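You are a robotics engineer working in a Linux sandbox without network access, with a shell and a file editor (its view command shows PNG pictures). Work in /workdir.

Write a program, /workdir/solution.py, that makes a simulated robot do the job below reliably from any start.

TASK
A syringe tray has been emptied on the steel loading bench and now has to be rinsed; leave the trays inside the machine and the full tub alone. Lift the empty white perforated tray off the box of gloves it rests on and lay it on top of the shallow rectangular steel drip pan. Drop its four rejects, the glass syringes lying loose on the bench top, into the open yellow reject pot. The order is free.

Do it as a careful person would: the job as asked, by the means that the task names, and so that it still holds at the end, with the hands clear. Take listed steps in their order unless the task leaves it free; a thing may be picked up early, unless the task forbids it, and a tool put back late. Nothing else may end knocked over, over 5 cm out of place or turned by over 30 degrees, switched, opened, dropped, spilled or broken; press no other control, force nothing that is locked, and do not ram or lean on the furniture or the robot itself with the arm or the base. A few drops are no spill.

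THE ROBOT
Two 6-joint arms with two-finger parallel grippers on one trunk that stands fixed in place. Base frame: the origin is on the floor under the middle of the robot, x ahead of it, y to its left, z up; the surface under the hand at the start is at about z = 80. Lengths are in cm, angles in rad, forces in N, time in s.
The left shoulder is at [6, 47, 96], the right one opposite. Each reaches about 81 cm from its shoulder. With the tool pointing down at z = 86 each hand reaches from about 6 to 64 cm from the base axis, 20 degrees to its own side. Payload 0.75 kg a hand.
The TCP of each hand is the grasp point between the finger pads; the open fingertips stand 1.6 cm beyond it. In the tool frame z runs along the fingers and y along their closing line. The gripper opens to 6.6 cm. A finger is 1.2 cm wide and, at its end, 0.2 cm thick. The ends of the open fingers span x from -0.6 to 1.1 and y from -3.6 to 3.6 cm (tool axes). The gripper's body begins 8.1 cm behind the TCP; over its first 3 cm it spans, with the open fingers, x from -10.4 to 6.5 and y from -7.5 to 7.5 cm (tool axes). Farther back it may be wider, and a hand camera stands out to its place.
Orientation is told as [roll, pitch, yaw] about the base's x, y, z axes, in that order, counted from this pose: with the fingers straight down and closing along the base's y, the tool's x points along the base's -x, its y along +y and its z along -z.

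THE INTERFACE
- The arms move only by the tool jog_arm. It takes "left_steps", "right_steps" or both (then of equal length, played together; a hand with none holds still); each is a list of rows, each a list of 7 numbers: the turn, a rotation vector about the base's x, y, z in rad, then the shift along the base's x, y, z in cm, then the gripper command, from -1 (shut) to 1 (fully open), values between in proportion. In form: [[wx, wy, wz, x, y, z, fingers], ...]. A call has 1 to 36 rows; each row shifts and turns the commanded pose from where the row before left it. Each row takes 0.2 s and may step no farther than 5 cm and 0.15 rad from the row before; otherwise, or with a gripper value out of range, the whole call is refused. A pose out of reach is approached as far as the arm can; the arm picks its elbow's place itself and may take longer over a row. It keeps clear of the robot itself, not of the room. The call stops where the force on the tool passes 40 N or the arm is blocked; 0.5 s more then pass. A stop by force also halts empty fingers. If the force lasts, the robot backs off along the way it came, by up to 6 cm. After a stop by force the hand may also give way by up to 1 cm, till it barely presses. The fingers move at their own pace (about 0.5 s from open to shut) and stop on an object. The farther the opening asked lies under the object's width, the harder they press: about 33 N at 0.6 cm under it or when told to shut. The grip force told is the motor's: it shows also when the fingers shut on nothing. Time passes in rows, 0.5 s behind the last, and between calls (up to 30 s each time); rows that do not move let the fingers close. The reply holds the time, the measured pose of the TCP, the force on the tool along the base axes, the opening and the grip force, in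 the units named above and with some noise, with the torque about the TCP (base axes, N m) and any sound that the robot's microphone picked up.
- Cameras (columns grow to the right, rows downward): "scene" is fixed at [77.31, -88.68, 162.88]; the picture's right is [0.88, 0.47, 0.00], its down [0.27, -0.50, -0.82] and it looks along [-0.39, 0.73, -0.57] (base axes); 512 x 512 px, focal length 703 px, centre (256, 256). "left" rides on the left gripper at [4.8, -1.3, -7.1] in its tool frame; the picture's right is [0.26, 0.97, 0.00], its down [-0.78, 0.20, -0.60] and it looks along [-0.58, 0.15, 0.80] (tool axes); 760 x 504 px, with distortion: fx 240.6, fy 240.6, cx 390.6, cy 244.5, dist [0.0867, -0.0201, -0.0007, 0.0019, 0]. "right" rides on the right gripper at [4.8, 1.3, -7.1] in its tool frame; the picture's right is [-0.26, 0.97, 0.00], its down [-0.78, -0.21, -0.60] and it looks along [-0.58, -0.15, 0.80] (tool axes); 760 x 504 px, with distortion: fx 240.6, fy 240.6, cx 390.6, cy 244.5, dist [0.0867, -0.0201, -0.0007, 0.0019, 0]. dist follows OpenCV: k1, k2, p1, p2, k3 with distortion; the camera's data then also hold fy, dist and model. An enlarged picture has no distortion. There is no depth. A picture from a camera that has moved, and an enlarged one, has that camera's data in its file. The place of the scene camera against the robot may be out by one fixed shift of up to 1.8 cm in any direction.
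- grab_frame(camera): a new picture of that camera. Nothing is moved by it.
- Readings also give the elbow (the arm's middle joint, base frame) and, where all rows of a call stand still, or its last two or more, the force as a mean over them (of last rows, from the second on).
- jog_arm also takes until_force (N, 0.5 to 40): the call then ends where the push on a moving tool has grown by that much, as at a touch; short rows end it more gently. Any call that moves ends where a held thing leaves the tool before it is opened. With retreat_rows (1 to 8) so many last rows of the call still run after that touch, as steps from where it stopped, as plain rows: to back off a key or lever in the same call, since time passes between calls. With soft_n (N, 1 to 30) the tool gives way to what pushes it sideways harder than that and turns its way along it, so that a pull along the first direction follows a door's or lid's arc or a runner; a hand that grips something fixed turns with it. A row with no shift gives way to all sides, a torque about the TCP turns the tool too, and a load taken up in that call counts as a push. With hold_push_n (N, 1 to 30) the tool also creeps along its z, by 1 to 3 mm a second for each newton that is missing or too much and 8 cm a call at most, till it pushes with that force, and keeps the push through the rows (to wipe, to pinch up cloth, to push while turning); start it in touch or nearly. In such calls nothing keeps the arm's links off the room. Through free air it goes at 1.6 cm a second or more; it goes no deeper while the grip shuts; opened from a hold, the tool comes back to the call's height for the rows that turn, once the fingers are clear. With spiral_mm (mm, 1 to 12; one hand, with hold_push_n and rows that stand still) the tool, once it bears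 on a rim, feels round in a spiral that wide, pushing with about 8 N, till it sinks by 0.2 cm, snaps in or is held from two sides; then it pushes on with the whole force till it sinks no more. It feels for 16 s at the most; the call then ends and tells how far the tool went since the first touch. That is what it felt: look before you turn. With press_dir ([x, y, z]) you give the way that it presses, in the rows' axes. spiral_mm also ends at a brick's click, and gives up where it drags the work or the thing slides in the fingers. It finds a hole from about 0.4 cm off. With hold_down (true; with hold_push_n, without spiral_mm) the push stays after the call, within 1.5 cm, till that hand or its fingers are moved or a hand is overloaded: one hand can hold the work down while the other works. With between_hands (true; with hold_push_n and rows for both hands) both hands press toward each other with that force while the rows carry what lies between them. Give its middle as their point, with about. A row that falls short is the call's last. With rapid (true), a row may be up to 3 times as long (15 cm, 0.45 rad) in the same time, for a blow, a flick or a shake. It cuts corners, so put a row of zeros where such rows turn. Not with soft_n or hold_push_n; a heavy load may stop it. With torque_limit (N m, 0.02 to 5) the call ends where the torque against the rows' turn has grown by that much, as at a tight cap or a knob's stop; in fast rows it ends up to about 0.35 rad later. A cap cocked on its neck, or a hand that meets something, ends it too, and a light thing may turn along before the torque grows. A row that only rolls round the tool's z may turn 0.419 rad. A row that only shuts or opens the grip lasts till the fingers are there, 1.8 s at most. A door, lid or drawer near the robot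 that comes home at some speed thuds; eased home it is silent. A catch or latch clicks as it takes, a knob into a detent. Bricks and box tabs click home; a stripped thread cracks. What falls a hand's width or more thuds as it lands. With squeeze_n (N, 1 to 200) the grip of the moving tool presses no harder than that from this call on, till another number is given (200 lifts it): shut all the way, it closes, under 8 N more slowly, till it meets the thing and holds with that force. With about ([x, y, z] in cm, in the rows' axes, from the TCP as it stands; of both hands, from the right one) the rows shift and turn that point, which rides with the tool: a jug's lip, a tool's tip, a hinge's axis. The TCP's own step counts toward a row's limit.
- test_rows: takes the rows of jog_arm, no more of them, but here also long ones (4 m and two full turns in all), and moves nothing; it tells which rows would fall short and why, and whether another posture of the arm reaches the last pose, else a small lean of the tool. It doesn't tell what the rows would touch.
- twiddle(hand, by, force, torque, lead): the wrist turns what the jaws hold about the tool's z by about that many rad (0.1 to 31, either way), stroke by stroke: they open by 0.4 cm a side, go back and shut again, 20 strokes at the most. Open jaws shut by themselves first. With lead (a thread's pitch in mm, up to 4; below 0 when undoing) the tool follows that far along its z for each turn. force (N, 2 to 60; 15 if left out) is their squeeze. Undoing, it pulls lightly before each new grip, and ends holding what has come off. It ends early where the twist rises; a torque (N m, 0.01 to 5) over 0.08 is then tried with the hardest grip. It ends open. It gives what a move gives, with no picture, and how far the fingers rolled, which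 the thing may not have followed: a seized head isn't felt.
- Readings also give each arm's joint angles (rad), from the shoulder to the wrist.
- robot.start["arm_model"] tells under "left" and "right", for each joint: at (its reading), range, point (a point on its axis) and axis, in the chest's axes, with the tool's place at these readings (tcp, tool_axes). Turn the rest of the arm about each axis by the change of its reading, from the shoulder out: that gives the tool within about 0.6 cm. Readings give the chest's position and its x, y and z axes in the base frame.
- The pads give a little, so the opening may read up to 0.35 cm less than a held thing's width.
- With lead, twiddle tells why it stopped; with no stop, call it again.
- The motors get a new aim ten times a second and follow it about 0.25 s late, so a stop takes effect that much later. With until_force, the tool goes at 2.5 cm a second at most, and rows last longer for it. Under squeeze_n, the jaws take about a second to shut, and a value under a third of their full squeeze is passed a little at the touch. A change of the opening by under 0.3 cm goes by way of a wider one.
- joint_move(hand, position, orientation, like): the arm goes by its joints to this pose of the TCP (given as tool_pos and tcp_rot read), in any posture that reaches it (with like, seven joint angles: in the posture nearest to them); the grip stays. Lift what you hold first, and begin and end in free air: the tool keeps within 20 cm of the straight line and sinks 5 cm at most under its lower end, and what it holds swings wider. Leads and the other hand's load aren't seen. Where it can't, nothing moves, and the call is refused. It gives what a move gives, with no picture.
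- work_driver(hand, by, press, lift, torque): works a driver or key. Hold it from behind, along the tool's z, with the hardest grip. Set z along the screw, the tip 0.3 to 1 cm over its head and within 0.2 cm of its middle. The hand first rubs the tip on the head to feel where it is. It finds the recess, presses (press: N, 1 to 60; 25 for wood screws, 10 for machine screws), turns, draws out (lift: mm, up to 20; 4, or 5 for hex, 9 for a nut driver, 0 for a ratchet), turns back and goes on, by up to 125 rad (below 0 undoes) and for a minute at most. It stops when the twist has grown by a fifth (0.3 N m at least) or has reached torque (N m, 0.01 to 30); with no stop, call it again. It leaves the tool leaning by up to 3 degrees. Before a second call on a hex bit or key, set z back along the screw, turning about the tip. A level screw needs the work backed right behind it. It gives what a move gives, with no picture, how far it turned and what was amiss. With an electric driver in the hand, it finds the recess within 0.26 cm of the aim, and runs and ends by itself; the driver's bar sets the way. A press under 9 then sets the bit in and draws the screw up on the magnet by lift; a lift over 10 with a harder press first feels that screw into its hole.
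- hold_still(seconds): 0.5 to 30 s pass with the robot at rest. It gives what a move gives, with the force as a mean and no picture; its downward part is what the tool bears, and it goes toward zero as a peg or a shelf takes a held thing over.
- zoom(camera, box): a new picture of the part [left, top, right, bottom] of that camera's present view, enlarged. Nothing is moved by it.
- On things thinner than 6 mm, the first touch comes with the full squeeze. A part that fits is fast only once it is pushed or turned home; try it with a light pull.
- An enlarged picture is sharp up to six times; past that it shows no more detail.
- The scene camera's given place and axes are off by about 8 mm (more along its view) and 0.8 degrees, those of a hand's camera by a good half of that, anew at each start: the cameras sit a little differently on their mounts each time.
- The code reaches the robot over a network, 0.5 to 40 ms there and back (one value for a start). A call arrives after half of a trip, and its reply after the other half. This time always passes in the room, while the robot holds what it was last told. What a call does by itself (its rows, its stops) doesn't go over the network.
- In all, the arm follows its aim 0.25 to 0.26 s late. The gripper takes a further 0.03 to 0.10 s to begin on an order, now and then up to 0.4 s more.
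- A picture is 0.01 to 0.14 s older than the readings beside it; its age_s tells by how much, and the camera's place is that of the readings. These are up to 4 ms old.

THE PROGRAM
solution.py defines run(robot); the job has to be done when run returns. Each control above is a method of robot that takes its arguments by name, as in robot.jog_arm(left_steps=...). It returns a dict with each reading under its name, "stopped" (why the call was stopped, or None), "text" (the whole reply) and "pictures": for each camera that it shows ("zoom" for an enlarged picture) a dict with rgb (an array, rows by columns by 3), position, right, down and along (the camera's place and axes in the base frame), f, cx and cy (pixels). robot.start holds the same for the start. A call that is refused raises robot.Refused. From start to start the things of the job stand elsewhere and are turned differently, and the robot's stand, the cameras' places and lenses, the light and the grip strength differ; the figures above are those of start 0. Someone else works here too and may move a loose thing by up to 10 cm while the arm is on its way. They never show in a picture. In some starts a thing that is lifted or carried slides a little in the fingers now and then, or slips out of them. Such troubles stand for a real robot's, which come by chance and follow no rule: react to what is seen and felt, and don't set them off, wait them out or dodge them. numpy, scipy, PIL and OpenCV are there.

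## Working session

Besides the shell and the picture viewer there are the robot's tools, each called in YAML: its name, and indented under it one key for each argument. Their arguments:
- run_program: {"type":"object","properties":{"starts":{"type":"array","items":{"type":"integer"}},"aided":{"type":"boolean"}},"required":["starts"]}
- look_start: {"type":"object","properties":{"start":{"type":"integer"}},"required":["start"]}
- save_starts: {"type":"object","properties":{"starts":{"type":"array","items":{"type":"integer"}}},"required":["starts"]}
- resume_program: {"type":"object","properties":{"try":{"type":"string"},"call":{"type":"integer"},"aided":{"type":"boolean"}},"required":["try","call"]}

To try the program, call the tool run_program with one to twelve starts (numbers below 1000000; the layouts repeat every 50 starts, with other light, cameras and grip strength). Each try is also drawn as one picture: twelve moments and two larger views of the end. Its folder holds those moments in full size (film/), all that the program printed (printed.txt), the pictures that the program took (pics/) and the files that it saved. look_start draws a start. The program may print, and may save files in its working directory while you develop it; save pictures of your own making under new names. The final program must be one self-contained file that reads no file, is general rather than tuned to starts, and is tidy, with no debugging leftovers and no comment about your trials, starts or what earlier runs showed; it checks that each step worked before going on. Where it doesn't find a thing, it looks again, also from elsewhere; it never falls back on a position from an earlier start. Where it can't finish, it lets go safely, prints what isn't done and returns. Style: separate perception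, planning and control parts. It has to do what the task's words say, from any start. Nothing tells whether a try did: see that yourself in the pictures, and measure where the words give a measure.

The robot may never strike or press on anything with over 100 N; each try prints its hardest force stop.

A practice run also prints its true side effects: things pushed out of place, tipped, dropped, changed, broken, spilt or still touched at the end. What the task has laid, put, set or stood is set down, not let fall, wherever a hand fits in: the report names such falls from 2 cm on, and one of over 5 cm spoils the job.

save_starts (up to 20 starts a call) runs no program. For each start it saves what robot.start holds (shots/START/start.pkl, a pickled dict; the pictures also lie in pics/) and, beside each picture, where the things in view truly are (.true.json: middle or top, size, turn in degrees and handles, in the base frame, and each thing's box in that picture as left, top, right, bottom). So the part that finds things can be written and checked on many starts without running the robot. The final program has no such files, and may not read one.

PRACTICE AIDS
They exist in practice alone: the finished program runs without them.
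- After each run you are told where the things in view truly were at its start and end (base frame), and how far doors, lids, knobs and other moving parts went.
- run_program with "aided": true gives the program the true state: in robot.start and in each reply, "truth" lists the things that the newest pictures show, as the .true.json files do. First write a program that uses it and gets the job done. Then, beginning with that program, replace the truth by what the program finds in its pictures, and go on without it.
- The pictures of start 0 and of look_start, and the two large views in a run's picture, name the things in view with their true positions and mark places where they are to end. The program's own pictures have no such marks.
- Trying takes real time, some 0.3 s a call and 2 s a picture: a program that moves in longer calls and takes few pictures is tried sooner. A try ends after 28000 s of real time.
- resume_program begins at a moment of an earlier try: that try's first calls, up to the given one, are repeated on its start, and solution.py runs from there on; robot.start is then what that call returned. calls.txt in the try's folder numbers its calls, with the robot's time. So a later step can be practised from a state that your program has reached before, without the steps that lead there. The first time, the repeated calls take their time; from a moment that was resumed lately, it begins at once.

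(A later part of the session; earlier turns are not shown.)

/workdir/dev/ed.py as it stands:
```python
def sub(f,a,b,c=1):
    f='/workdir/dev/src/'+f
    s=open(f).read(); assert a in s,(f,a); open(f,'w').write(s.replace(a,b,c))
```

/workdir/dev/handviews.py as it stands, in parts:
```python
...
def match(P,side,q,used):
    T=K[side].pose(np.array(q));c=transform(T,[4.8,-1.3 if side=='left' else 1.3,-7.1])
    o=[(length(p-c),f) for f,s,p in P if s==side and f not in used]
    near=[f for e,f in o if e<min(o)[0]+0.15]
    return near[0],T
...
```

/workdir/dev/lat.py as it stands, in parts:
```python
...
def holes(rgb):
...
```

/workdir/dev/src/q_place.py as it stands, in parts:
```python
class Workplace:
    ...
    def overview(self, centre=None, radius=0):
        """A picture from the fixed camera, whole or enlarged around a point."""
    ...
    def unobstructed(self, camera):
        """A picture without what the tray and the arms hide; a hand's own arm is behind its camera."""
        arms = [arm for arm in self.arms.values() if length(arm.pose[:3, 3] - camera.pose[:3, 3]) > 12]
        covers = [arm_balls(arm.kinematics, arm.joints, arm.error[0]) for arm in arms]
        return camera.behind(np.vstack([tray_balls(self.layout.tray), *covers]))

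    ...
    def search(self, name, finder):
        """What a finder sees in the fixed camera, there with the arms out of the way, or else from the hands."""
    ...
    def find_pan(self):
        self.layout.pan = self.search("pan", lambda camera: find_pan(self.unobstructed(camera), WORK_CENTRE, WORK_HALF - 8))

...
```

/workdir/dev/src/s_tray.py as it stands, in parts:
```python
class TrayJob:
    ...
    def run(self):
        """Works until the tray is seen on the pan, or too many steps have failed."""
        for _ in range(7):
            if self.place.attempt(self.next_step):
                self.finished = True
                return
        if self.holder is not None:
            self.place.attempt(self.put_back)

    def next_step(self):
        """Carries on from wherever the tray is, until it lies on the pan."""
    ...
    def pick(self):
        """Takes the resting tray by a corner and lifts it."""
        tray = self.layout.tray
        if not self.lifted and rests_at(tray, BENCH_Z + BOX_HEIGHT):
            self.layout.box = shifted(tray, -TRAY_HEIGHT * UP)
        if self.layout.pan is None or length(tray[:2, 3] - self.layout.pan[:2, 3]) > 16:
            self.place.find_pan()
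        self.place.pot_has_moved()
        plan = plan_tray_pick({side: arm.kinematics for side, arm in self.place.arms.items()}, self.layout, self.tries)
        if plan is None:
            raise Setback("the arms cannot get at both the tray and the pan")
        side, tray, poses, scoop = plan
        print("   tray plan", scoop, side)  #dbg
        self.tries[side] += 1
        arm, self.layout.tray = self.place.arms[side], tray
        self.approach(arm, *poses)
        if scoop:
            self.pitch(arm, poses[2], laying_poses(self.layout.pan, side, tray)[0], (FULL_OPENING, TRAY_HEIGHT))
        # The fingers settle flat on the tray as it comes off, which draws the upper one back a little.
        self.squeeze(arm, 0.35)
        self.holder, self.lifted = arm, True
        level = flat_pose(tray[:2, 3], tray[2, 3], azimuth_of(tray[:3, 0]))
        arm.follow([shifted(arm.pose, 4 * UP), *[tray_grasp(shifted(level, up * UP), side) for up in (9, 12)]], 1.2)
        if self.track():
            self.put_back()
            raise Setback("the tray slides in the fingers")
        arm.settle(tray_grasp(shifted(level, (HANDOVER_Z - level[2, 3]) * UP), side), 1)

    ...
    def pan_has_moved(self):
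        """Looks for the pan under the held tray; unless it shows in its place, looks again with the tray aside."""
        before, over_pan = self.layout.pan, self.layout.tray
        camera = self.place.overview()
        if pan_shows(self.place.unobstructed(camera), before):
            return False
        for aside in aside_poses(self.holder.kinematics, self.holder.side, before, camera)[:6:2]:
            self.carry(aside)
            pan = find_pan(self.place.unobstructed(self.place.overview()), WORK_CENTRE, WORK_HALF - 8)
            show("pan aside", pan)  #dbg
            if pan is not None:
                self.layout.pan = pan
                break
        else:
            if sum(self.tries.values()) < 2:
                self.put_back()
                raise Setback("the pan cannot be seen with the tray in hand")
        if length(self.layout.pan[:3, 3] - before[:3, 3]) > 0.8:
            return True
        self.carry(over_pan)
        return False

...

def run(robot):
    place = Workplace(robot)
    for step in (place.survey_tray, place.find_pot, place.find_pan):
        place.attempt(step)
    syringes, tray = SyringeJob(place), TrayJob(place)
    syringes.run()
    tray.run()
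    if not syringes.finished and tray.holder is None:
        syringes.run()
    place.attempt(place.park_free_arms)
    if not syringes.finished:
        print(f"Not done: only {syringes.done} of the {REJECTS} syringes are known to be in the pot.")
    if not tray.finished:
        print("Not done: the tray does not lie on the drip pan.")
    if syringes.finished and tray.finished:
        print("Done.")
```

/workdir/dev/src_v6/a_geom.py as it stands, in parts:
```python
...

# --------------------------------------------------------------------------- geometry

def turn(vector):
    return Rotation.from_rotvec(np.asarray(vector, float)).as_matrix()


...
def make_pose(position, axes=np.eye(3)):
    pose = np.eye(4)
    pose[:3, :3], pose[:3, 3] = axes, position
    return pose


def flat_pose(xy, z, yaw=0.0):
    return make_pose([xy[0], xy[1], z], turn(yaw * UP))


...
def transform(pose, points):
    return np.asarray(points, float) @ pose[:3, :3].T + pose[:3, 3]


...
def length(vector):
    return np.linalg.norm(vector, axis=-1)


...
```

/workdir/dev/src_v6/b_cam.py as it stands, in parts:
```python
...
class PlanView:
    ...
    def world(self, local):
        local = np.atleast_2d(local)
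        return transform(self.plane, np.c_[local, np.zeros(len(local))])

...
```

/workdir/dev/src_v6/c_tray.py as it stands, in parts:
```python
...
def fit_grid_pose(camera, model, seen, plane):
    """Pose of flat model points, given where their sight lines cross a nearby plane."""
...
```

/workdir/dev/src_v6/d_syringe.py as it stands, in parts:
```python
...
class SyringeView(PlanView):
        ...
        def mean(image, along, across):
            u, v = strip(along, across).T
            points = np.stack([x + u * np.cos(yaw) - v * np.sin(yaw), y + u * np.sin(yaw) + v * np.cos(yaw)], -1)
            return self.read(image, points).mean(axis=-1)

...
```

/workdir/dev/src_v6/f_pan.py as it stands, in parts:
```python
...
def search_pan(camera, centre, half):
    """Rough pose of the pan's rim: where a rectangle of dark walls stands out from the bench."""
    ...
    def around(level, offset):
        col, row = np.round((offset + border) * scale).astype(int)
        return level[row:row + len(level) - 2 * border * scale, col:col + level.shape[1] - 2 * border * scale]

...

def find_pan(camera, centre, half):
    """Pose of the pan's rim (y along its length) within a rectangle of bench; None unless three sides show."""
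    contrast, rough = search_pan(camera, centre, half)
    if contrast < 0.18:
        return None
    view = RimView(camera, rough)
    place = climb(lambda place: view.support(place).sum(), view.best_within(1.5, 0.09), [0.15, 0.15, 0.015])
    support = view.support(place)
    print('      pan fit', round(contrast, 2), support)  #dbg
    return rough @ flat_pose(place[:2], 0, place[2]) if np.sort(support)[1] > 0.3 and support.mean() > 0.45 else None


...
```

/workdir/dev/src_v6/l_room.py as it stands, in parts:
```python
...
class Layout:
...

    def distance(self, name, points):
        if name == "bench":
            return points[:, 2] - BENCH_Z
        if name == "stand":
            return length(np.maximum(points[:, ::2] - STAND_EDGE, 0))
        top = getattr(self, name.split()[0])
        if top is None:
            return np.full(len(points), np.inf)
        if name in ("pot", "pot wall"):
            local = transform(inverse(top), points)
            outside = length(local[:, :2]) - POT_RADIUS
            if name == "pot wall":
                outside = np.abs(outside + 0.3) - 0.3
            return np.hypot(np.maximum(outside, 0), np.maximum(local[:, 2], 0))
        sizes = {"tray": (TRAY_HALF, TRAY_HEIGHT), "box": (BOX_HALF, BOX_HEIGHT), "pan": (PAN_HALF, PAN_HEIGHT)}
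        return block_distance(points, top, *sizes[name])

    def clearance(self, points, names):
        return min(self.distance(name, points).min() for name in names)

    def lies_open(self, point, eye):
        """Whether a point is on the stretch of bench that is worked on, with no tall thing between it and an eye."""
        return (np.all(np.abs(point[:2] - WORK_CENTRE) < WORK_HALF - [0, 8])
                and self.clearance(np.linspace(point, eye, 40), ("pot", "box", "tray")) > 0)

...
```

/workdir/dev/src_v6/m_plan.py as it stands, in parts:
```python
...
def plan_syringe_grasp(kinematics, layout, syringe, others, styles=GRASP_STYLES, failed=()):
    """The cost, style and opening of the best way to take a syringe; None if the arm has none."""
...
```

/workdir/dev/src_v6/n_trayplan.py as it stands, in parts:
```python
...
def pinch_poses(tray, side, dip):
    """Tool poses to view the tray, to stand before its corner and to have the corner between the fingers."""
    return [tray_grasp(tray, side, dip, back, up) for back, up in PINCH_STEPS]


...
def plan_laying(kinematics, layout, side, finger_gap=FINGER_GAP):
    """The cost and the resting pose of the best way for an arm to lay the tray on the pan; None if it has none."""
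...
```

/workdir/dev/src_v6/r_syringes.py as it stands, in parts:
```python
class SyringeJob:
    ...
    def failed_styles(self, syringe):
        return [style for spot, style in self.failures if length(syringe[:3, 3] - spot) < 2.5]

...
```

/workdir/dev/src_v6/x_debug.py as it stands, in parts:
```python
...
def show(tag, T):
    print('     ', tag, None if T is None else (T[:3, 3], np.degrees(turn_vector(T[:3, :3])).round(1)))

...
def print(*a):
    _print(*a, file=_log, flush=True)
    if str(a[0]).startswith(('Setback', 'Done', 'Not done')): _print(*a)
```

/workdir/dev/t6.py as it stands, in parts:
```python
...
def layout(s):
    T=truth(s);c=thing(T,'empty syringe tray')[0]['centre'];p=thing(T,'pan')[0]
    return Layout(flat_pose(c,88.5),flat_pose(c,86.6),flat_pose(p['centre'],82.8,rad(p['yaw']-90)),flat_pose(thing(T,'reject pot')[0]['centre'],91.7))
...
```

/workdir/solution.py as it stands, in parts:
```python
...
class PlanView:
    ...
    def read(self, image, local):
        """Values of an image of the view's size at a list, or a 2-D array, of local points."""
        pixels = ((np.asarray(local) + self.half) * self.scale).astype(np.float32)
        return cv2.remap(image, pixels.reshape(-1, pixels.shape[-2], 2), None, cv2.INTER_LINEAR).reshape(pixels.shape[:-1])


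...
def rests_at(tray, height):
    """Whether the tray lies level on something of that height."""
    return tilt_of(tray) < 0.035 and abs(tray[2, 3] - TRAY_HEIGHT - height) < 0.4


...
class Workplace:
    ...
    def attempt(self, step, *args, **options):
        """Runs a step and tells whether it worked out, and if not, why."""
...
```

```bash
cd /workdir/dev && awk 'length>120 {print FILENAME":"FNR": "length": "$0}' src/[a-w]_*.py | grep -v '#dbg$'; echo; grep -n '#dbg$' src/*.py | wc -l; head -40 src/a_geom.py; cat ed.py
```

```text
src/b_cam.py:81: 123:         return cv2.remap(image, pixels.reshape(-1, pixels.shape[-2], 2), None, cv2.INTER_LINEAR).reshape(pixels.shape[:-1])
src/c_tray.py:90: 121:     pose, misfit = fit_grid_pose(camera, holes[nearest[good]], view.world(spots[good]), view.plane @ flat_pose(shift, 0))
src/c_tray.py:125: 122:     """How far the dark tip of a finger on the tray's top face lies from that of an expected tool pose; None if unseen."""
src/d_syringe.py:41: 124:             return mean(image, along, (-0.3, 0.3)) - (mean(image, along, (0.7, 1.0)) + mean(image, along, (-1.0, -0.7))) / 2
src/e_pot.py:31: 123:         return make_pose([step[0], step[1], BENCH_Z + POT_HEIGHT + play * step[2]], turn(0.05 * play * np.r_[step[3:], 0]))
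src/f_pan.py:29: 128:             steps = [np.maximum(around(levels[1], p + 0.8 * n), around(levels[2], p + 1.2 * n)) - around(levels[0], p - 0.3 * n)
src/f_pan.py:35: 122:             best = score[row, col], flat_pose(centre[:2] + np.array([col, row]) / scale - half, BENCH_Z + PAN_HEIGHT, yaw)
src/l_room.py:39: 122:     links = np.linspace([kinematics.shoulder, elbow, wrist], [elbow, wrist, transform(tool, -12 * UP)], 12).reshape(-1, 3)
src/m_plan.py:57: 129:                 options.append((effort + 1.2 * max(0, 2.8 - room) + 2 * max(0, 1.0 - gap) + 0.3 * (opening < 3), style, opening))
src/m_plan.py:97: 131:         plans = [plan_syringe_grasp(arm, layout, spot, others, styles) for arm, styles in ((giver, [style]), (taker, GRASP_STYLES))
src/n_trayplan.py:55: 124:         ways = [(abs(dip - PINCH_DIP), pinch_poses(tray, side, dip), False) for dip in PINCH_DIP + np.radians([0, -12, 10])]
src/n_trayplan.py:63: 144:             if min(room, height) > 1 and layout.clearance(fingers, ("pot", "pan", "box")) > 0.3 and layout.clearance(fingers, ["bench"]) > -0.3:
src/q_place.py:61: 121:         if pot is not None and self.layout.pot is not None and length(pot[:2, 3] - self.layout.pot[:2, 3]) < FRAME_DOUBT:
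src/q_place.py:90: 124:         self.layout.pan = self.search("pan", lambda camera: find_pan(self.unobstructed(camera), WORK_CENTRE, WORK_HALF - 8))
src/r_syringes.py:53: 126:                         if self.layout.lies_open(syringe[:3, 3], camera.pose[:3, 3]) and len(self.failed_styles(syringe)) < 4]
src/r_syringes.py:65: 121:         """The arm, syringe, style and opening to go on with, and a shift to the other arm if the pot is out of reach."""
src/s_tray.py:29: 128:         plans = {side: plan_laying(arm.kinematics, self.layout, side, self.finger_gap) for side, arm in self.place.arms.items()}
src/s_tray.py:54: 126:         """Corrects the holding arm's pose by where the tray is seen; tells whether the tray is working out of the fingers."""

26
import copy
import itertools

import cv2
import numpy as np
from scipy.optimize import least_squares, minimize
from scipy.spatial import cKDTree
from scipy.spatial.transform import Rotation

# Lengths are in cm and angles in rad. A pose is a 4 x 4 matrix in the base frame.
BENCH_Z = 80.0
BOX_HALF, BOX_HEIGHT = np.array([10.75, 6.1]), 6.6
PAN_HALF, PAN_HEIGHT = np.array([8.5, 10.0]), 2.8
POT_RADIUS, POT_FOOT_RADIUS, POT_HEIGHT = 5.4, 4.35, 11.7
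TRAY_HALF, TRAY_FLANGE, TRAY_HEIGHT = np.array([10.6, 12.0]), np.array([1.17, 1.75]), 1.9
HOLE_GRID, HOLE_PITCH = np.array([16, 20]), np.array([1.16, 1.01])
SYRINGE_LENGTH, SYRINGE_Z = 7.6, BENCH_Z + 0.45
STAND_EDGE = np.array([17.0, 83.5])
FINGER_TIP = 1.6
FULL_OPENING = 6.6
HOVER, HOVER_OPENING, DROP_OPENING = 6.0, 5.6, 2.2
PINCH_DEPTH, PINCH_DIP = 4.9, np.radians(12)
PINCH_STEPS = (8, 8.5), (7.5, 0), (0, 0)
FINGER_GAP = 2.2
FRAME_DOUBT = 6.0
BARREL_WIDTH = 0.67
LAYING_TILT, RELEASE_DIP = np.radians(11), np.radians(26)
WRIST_DOWN, WRIST_UP = np.eye(6)[4], -np.eye(6)[4]
PARKED = np.array([-0.3, -0.4, 2.2, 0.0, 0.0, 0.0])
ALL_THINGS = ("bench", "stand", "pot", "pan", "box", "tray")
BESIDE_TRAY = ALL_THINGS[:-1]
REJECTS = 4
WORK_CENTRE, WORK_HALF = np.array([48.0, 0.0]), np.array([32.0, 48.0])
HANDOVER_XY, HANDOVER_Z = np.array([50.0, 0.0]), BENCH_Z + 24
EMPTY_WIDTH = 0.25
GRASP_STYLES = list(itertools.product((0, np.pi), np.radians([0, -15, 15, -30, 30]),
                                      np.radians([0, -8, 8, -16, 16]), np.radians([0, -15, 15])))
UP = np.array([0.0, 0.0, 1.0])
TOOL_DOWN = np.diag([-1.0, 1.0, -1.0])

def sub(f,a,b,c=1):
    f='/workdir/dev/src/'+f
    s=open(f).read(); assert a in s,(f,a); open(f,'w').write(s.replace(a,b,c))
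```

```bash
cd /workdir/dev && cat > unused.py <<'EOF'
import ast,re,collections,sys
src=open('/workdir/solution.py').read()
t=ast.parse(src)
names=collections.Counter()
for n in ast.walk(t):
    if isinstance(n,ast.Name) and isinstance(n.ctx,ast.Load): names[n.id]+=1
    if isinstance(n,ast.Attribute) and isinstance(n.ctx,ast.Load): names[n.attr]+=1
defs=[]
for n in ast.walk(t):
    if isinstance(n,(ast.FunctionDef,ast.ClassDef)): defs.append(n.name)
    if isinstance(n,ast.Name) and isinstance(n.ctx,ast.Store): defs.append(n.id)
    if isinstance(n,ast.Attribute) and isinstance(n.ctx,ast.Store): defs.append(n.attr)
    if isinstance(n,ast.alias): defs.append(n.asname or n.name)
print('never loaded:',sorted({d for d in defs if not names[d]}))
for f in ast.walk(t):
    if isinstance(f,ast.FunctionDef):
        st={n.id for n in ast.walk(f) if isinstance(n,ast.Name) and isinstance(n.ctx,ast.Store)}|{a.arg for a in f.args.args}
        ld={n.id for n in ast.walk(f) if isinstance(n,ast.Name) and isinstance(n.ctx,ast.Load)}
        u=st-ld-{'_','self'}
        if u: print(f.name,u)
import builtins
top={d for d in defs}|set(dir(builtins))|{a.arg for f in ast.walk(t) if isinstance(f,(ast.FunctionDef,ast.Lambda)) for a in f.args.args+([f.args.vararg] if f.args.vararg else [])+([f.args.kwarg] if f.args.kwarg else [])}|{h.name for h in ast.walk(t) if isinstance(h,ast.ExceptHandler)}
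print('undefined:',{n.id for n in ast.walk(t) if isinstance(n,ast.Name) and n.id not in top})
print('no docstring:',[f.name for f in ast.walk(t) if isinstance(f,ast.FunctionDef) and not ast.get_docstring(f) and f.end_lineno-f.lineno>5])
EOF
python3 unused.py; grep -n '#dbg$' src/*.py
```

```text
never loaded: ['_']
undefined: set()
no docstring: ['run', '__init__', '__init__', '__init__', '__init__', '__init__', 'distance', '__init__', '__init__']
src/d_syringe.py:82:            print('      syr', pose[:2, 3], round(np.degrees(azimuth_of(pose[:3, 0]))), round(float(barrel), 3), round(float(cap), 2))  #dbg
src/d_syringe.py:92:    print('      trk', pose[:2, 3], round(np.degrees(azimuth_of(pose[:3, 0]))), round(float(barrel), 3), round(float(cap), 2))  #dbg
src/f_pan.py:68:    print('      pan fit', round(contrast, 2), support)  #dbg
src/f_pan.py:76:    print('      pan shows', support, support.mean() / max(in_sight, 0.01))  #dbg
src/p_arm.py:60:            trace_call(self, reply, len(rows), options)  #dbg
src/p_arm.py:120:            trace_call(self, self.readings, 0, "joint_move")  #dbg
src/q_place.py:60:        show("pot in survey", pot)  #dbg
src/q_place.py:77:            show(name, found)  #dbg
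src/q_place.py:98:        show("pot", pot)  #dbg
src/r_syringes.py:92:        print("   take", arm.side, syringe[:2, 3], np.degrees(style), opening, relay)  #dbg
src/r_syringes.py:108:        arm.look()  #dbg
src/r_syringes.py:117:        arm.look()  #dbg
src/r_syringes.py:143:        show("pot in hand", pot)  #dbg
src/r_syringes.py:163:        print("   drop", plan)  #dbg
src/r_syringes.py:178:        self.place.overview(release[:3, 3], 15)  #dbg
src/s_tray.py:38:        show("final tray", self.layout.tray)  #dbg
src/s_tray.py:50:        show("scene tray", tray)  #dbg
src/s_tray.py:65:            print('      err', arm.error[0], np.degrees(arm.error[1]), 'tip', offset)  #dbg
src/s_tray.py:80:            show("hand tray", seen)  #dbg
src/s_tray.py:83:                print('      err', arm.error[0], np.degrees(arm.error[1]))  #dbg
src/s_tray.py:94:        arm.look()  #dbg
src/s_tray.py:108:            print('      tip', offset, None if offset is None else offset @ aim[:3, 2])  #dbg
src/s_tray.py:140:        print("   tray plan", scoop, side)  #dbg
src/s_tray.py:185:            show("pan aside", pan)  #dbg
src/s_tray.py:202:        show("rest", rest)  #dbg
src/s_tray.py:213:            arm.look()  #dbg
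```

```bash
cd /workdir/dev && cp -r src src_v7 && cat > tidy1.py <<'EOF'
from ed import sub
s=open('src/a_geom.py').read()
a=s.index('import copy'); b=s.index('# Lengths are'); c=s.index('# ------')
head='''"""Drops the loose syringes into the reject pot and moves the empty tray from the glove box onto the drip pan.

Perception finds the things in the pictures, planning works out grasps and routes from where they are, and control
moves the arms and checks each step. Lengths are in cm and angles in rad. A pose is a 4 x 4 matrix in the base frame.
"""
'''
consts='''# The bench, the stretch of it that is worked on, and the (x, z) of the edge of the robot's stand.
BENCH_Z = 80.0
WORK_CENTRE, WORK_HALF = np.array([48.0, 0.0]), np.array([32.0, 48.0])
STAND_EDGE = np.array([17.0, 83.5])

# Sizes of the things.
BOX_HALF, BOX_HEIGHT = np.array([10.75, 6.1]), 6.6
PAN_HALF, PAN_HEIGHT = np.array([8.5, 10.0]), 2.8
POT_RADIUS, POT_FOOT_RADIUS, POT_HEIGHT = 5.4, 4.35, 11.7
TRAY_HALF, TRAY_FLANGE, TRAY_HEIGHT = np.array([10.6, 12.0]), np.array([1.17, 1.75]), 1.9
HOLE_GRID, HOLE_PITCH = np.array([16, 20]), np.array([1.16, 1.01])
SYRINGE_LENGTH, BARREL_WIDTH, SYRINGE_Z = 7.6, 0.67, BENCH_Z + 0.45
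REJECTS = 4
ALL_THINGS = ("bench", "stand", "pot", "pan", "box", "tray")
BESIDE_TRAY = ALL_THINGS[:-1]

# The robot. FRAME_DOUBT is how far two cameras may disagree on where a thing stands.
UP = np.array([0.0, 0.0, 1.0])
TOOL_DOWN = np.diag([-1.0, 1.0, -1.0])
FINGER_TIP, FULL_OPENING, EMPTY_WIDTH = 1.6, 6.6, 0.25
WRIST_DOWN, WRIST_UP = np.eye(6)[4], -np.eye(6)[4]
PARKED = np.array([-0.3, -0.4, 2.2, 0.0, 0.0, 0.0])
FRAME_DOUBT = 6.0

# Handling a syringe. A grasp style is the hand's flip, pitch, lean and swivel against the barrel.
HOVER, HOVER_OPENING, DROP_OPENING = 6.0, 5.6, 2.2
GRASP_STYLES = list(itertools.product((0, np.pi), np.radians([0, -15, 15, -30, 30]),
                                      np.radians([0, -8, 8, -16, 16]), np.radians([0, -15, 15])))

# Handling the tray. The pinch steps lead up to its corner, as (back, up); FINGER_GAP is kept from the pan's wall.
PINCH_DEPTH, PINCH_DIP = 4.9, np.radians(12)
PINCH_STEPS = (8, 8.5), (7.5, 0), (0, 0)
HANDOVER_XY, HANDOVER_Z = np.array([50.0, 0.0]), BENCH_Z + 24
LAYING_TILT, RELEASE_DIP, FINGER_GAP = np.radians(11), np.radians(26), 2.2


'''
open('src/a_geom.py','w').write(head+s[a:b]+consts+s[c:])

sub('b_cam.py','''        return cv2.remap(image, pixels.reshape(-1, pixels.shape[-2], 2), None, cv2.INTER_LINEAR).reshape(pixels.shape[:-1])''',
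'''        values = cv2.remap(image, pixels.reshape(-1, pixels.shape[-2], 2), None, cv2.INTER_LINEAR)
        return values.reshape(pixels.shape[:-1])''')
sub('c_tray.py','''    pose, misfit = fit_grid_pose(camera, holes[nearest[good]], view.world(spots[good]), view.plane @ flat_pose(shift, 0))''',
'''    plane = view.plane @ flat_pose(shift, 0)
    pose, misfit = fit_grid_pose(camera, holes[nearest[good]], view.world(spots[good]), plane)''')
sub('c_tray.py','''"""How far the dark tip of a finger on the tray's top face lies from that of an expected tool pose; None if unseen."""''',
'''"""How far the dark fingertip on the tray's top face lies from that of an expected tool pose; None if unseen."""''')
sub('d_syringe.py','''            return mean(image, along, (-0.3, 0.3)) - (mean(image, along, (0.7, 1.0)) + mean(image, along, (-1.0, -0.7))) / 2''',
'''            beside = (mean(image, along, (0.7, 1.0)) + mean(image, along, (-1.0, -0.7))) / 2
            return mean(image, along, (-0.3, 0.3)) - beside''')
sub('e_pot.py','''        return make_pose([step[0], step[1], BENCH_Z + POT_HEIGHT + play * step[2]], turn(0.05 * play * np.r_[step[3:], 0]))''',
'''        lean = turn(0.05 * play * np.r_[step[3:], 0])
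        return make_pose([step[0], step[1], BENCH_Z + POT_HEIGHT + play * step[2]], lean)''')
sub('f_pan.py','''            steps = [np.maximum(around(levels[1], p + 0.8 * n), around(levels[2], p + 1.2 * n)) - around(levels[0], p - 0.3 * n)
                     for p, n in zip(points, normals)]''',
'''            steps = [np.maximum(around(levels[1], p + 0.8 * n), around(levels[2], p + 1.2 * n))
                     - around(levels[0], p - 0.3 * n) for p, n in zip(points, normals)]''')
sub('f_pan.py','''            best = score[row, col], flat_pose(centre[:2] + np.array([col, row]) / scale - half, BENCH_Z + PAN_HEIGHT, yaw)''',
'''            middle = centre[:2] + np.array([col, row]) / scale - half
            best = score[row, col], flat_pose(middle, BENCH_Z + PAN_HEIGHT, yaw)''')
sub('l_room.py','''    links = np.linspace([kinematics.shoulder, elbow, wrist], [elbow, wrist, transform(tool, -12 * UP)], 12).reshape(-1, 3)''',
'''    corners = [kinematics.shoulder, elbow, wrist, transform(tool, -12 * UP)]
    links = np.linspace(corners[:-1], corners[1:], 12).reshape(-1, 3)''')
sub('m_plan.py','''                options.append((effort + 1.2 * max(0, 2.8 - room) + 2 * max(0, 1.0 - gap) + 0.3 * (opening < 3), style, opening))''',
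'''                cost = effort + 1.2 * max(0, 2.8 - room) + 2 * max(0, 1.0 - gap) + 0.3 * (opening < 3)
                options.append((cost, style, opening))''')
sub('m_plan.py','''        plans = [plan_syringe_grasp(arm, layout, spot, others, styles) for arm, styles in ((giver, [style]), (taker, GRASP_STYLES))
                 ] if room > 2 else [None]
''','''        if room <= 2:
            continue
        plans = plan_syringe_grasp(giver, layout, spot, others, [style]), plan_syringe_grasp(taker, layout, spot, others)
''')
sub('n_trayplan.py','''        ways = [(abs(dip - PINCH_DIP), pinch_poses(tray, side, dip), False) for dip in PINCH_DIP + np.radians([0, -12, 10])]''',
'''        ways = [(abs(more), pinch_poses(tray, side, PINCH_DIP + more), False) for more in np.radians([0, -12, 10])]''')
sub('n_trayplan.py','''            if min(room, height) > 1 and layout.clearance(fingers, ("pot", "pan", "box")) > 0.3 and layout.clearance(fingers, ["bench"]) > -0.3:''',
'''            if (min(room, height) > 1 and layout.clearance(fingers, ("pot", "pan", "box")) > 0.3
                    and layout.clearance(fingers, ["bench"]) > -0.3):''')
sub('q_place.py','''        if pot is not None and self.layout.pot is not None and length(pot[:2, 3] - self.layout.pot[:2, 3]) < FRAME_DOUBT:
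            offset = (self.layout.pot - pot)[:3, 3] * [1, 1, 0]
''','''        known = self.layout.pot
        if pot is not None and known is not None and length(pot[:2, 3] - known[:2, 3]) < FRAME_DOUBT:
            offset = (known - pot)[:3, 3] * [1, 1, 0]
''')
sub('q_place.py','''        self.layout.pan = self.search("pan", lambda camera: find_pan(self.unobstructed(camera), WORK_CENTRE, WORK_HALF - 8))''',
'''        self.layout.pan = self.search("pan", lambda camera: find_pan(self.unobstructed(camera)))''')
sub('s_tray.py','find_pan(self.place.unobstructed(self.place.overview()), WORK_CENTRE, WORK_HALF - 8)','find_pan(self.place.unobstructed(self.place.overview()))')
sub('f_pan.py','''def find_pan(camera, centre, half):
    """Pose of the pan's rim (y along its length) within a rectangle of bench; None unless three sides show."""
    contrast, rough = search_pan(camera, centre, half)''','''def find_pan(camera):
    """Pose of the pan's rim (y along its length); None unless three sides show."""
    contrast, rough = search_pan(camera, WORK_CENTRE, WORK_HALF - 8)''')
sub('r_syringes.py','''                        if self.layout.lies_open(syringe[:3, 3], camera.pose[:3, 3]) and len(self.failed_styles(syringe)) < 4]''',
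'''                        if self.layout.lies_open(syringe[:3, 3], camera.pose[:3, 3])
                        and len(self.failed_styles(syringe)) < 4]''')
sub('r_syringes.py','''"""The arm, syringe, style and opening to go on with, and a shift to the other arm if the pot is out of reach."""''',
'''"""The arm, syringe, style and opening to go on with, and a shift to the other arm if the pot is too far."""''')
sub('s_tray.py','''        plans = {side: plan_laying(arm.kinematics, self.layout, side, self.finger_gap) for side, arm in self.place.arms.items()}''',
'''        plans = {side: plan_laying(arm.kinematics, self.layout, side, self.finger_gap)
                 for side, arm in self.place.arms.items()}''')
sub('s_tray.py','''"""Corrects the holding arm's pose by where the tray is seen; tells whether the tray is working out of the fingers."""''',
'''"""Corrects the holding arm's pose by where the tray is seen; tells whether it slides out of the fingers."""''')
sub('s_tray.py','''def run(robot):
''','''def run(robot):
    """The syringes go first, as the laid tray may overhang them."""
''')
EOF
PYTHONPATH=. python3 tidy1.py && tail -c 200 src/c_tray.py | cat -A | tail -4; head -3 src/d_syringe.py | cat -A; grep -n "find_pan(" src/*.py e*.py 2>/dev/null
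```

```text
    depth = np.percentile(dark @ along, 99)$
    end = dark[dark @ along > depth - 0.8].mean(axis=0)$
    return tray[:3, :2] @ (end + (depth - end @ along) * along)$
$
def green_excess(view, bluish):$
    """How much greener each place of a plan view is than the surface around it; it may be so much bluish."""$
    red, green, blue = np.log(view.blur(view.rgb, 0.12) + 25).transpose(2, 0, 1)$
src/f_pan.py:61:def find_pan(camera):
src/q_place.py:90:    def find_pan(self):
src/q_place.py:91:        self.layout.pan = self.search("pan", lambda camera: find_pan(self.unobstructed(camera)))
src/s_tray.py:135:            self.place.find_pan()
src/s_tray.py:185:            pan = find_pan(self.place.unobstructed(self.place.overview()))
e5.py:43:        pan=find_pan(self.overview(Ly.pan[:3,3],24),Ly.pan[:3,3],(12,12),T);show('pan',pan)
```

```bash
cd /workdir/dev && echo >> src/c_tray.py && cat > tidy2.py <<'EOF'
from ed import sub
sub('s_tray.py','''        if not self.lifted and rests_at(tray, BENCH_Z + BOX_HEIGHT):''','''        if self.layout.box is None or (not self.lifted and rests_at(tray, BENCH_Z + BOX_HEIGHT)):''')
sub('s_tray.py','''                return
        if self.holder is not None:
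            self.place.attempt(self.put_back)
''','''                return
        for _ in range(3):
            if self.holder is not None:
                self.place.attempt(self.put_back)
''')
sub('r_syringes.py','''        if self.holder is not None:
            self.place.attempt(self.put_down)
''','''        for _ in range(3):
            if self.holder is not None:
                self.place.attempt(self.put_down)
''')
sub('l_room.py','''    def distance(self, name, points):
''','''    def distance(self, name, points):
        """How far each point is from a named thing; infinitely far from one that has not been found."""
''')
EOF
PYTHONPATH=. python3 tidy2.py && ./build.sh final && python3 unused.py && awk 'length>120 {print FNR": "length": "$0}' ../solution.py; python3 - <<'EOF'
import re
s=open('/workdir/solution.py').read().split('\n')
for i,l in enumerate(s):
    if re.match(r'(def|class) ',l) and not (s[i-1]=='' and s[i-2]=='' and s[i-3]!='') and not s[i-2].startswith('# ---'): print(i+1,l)
    if l.rstrip()!=l: print('trail',i+1)
EOF
grep -n '#' ../solution.py
```

```text
1662 ../solution.py
never loaded: ['_']
undefined: set()
no docstring: ['__init__', '__init__', '__init__', '__init__', '__init__', '__init__', '__init__']
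858: 121:         plans = plan_syringe_grasp(giver, layout, spot, others, [style]), plan_syringe_grasp(taker, layout, spot, others)
15:# The bench, the stretch of it that is worked on, and the (x, z) of the edge of the robot's stand.
20:# Sizes of the things.
31:# The robot. FRAME_DOUBT is how far two cameras may disagree on where a thing stands.
39:# Handling a syringe. A grasp style is the hand's flip, pitch, lean and swivel against the barrel.
44:# Handling the tray. The pinch steps lead up to its corner, as (back, up); FINGER_GAP is kept from the pan's wall.
51:# --------------------------------------------------------------------------- geometry
129:# --------------------------------------------------------------------------- perception
301:    # A hole that does not show counts for less where it is dark, as a hand may be in front.
399:        # A glint along the barrel takes the colour of the glass beside it.
506:        # Something in front of the pot can only make its silhouette smaller.
599:# --------------------------------------------------------------------------- planning
903:    # The tray's corner rides down on the lower finger, which pitches about it as the grip opens.
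954:        # The tubs stand behind the pan, so the less the tray juts out that way the better.
984:# --------------------------------------------------------------------------- control
1511:            # A dark patch that reaches much too far is the hand hiding its own fingertip.
1545:        # The fingers settle flat on the tray as it comes off, which draws the upper one back a little.
```

```bash
cd /workdir/dev && cat > tidy3.py <<'EOF'
from ed import sub
sub('m_plan.py','''        plans = plan_syringe_grasp(giver, layout, spot, others, [style]), plan_syringe_grasp(taker, layout, spot, others)
''','''        plans = [plan_syringe_grasp(giver, layout, spot, others, [style]),
                 plan_syringe_grasp(taker, layout, spot, others)]
''')
EOF
PYTHONPATH=. python3 tidy3.py && ./build.sh final && python3 unused.py && sed -n 845,866p ../solution.py && python3 -c "
import importlib.util as u;s=u.spec_from_file_location('s','/workdir/solution.py');m=u.module_from_spec(s);s.loader.exec_module(m);print('ok')"; rm -rf /workdir/__pycache__; cp -r src src_v8; cp ../solution.py final_v8.py
```

```text
1663 ../solution.py
never loaded: ['_']
undefined: set()
no docstring: ['__init__', '__init__', '__init__', '__init__', '__init__', '__init__', '__init__']
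    return min(options, key=lambda option: option[0], default=None)


def plan_relay(giver, taker, layout, syringe, style, others):
    """The shift by which one arm can move a syringe so that the other can take it; None if there is no room."""
    options = []
    for x, y in itertools.product((2, 5), range(-8, 9, 4)):
        spot = make_pose([syringe[0, 3] + x, y, SYRINGE_Z], syringe[:3, :3])
        body = transform(spot, SYRINGE_BODY)
        room = min([layout.clearance(body, ("pot", "pan", "box", "tray"))]
                   + [cKDTree(transform(other, SYRINGE_BODY)).query(body)[0].min() for other in others])
        if room <= 2:
            continue
        plans = [plan_syringe_grasp(giver, layout, spot, others, [style]),
                 plan_syringe_grasp(taker, layout, spot, others)]
        if None not in plans:
            options.append((plans[0][0] + plans[1][0], spot[:3, 3] - syringe[:3, 3]))
    return min(options, key=lambda option: option[0], default=(0, None))[1]


def lookouts(side):
    """Tool poses from which a hand's camera overlooks the bench, the stretch before the robot first."""
ok
```

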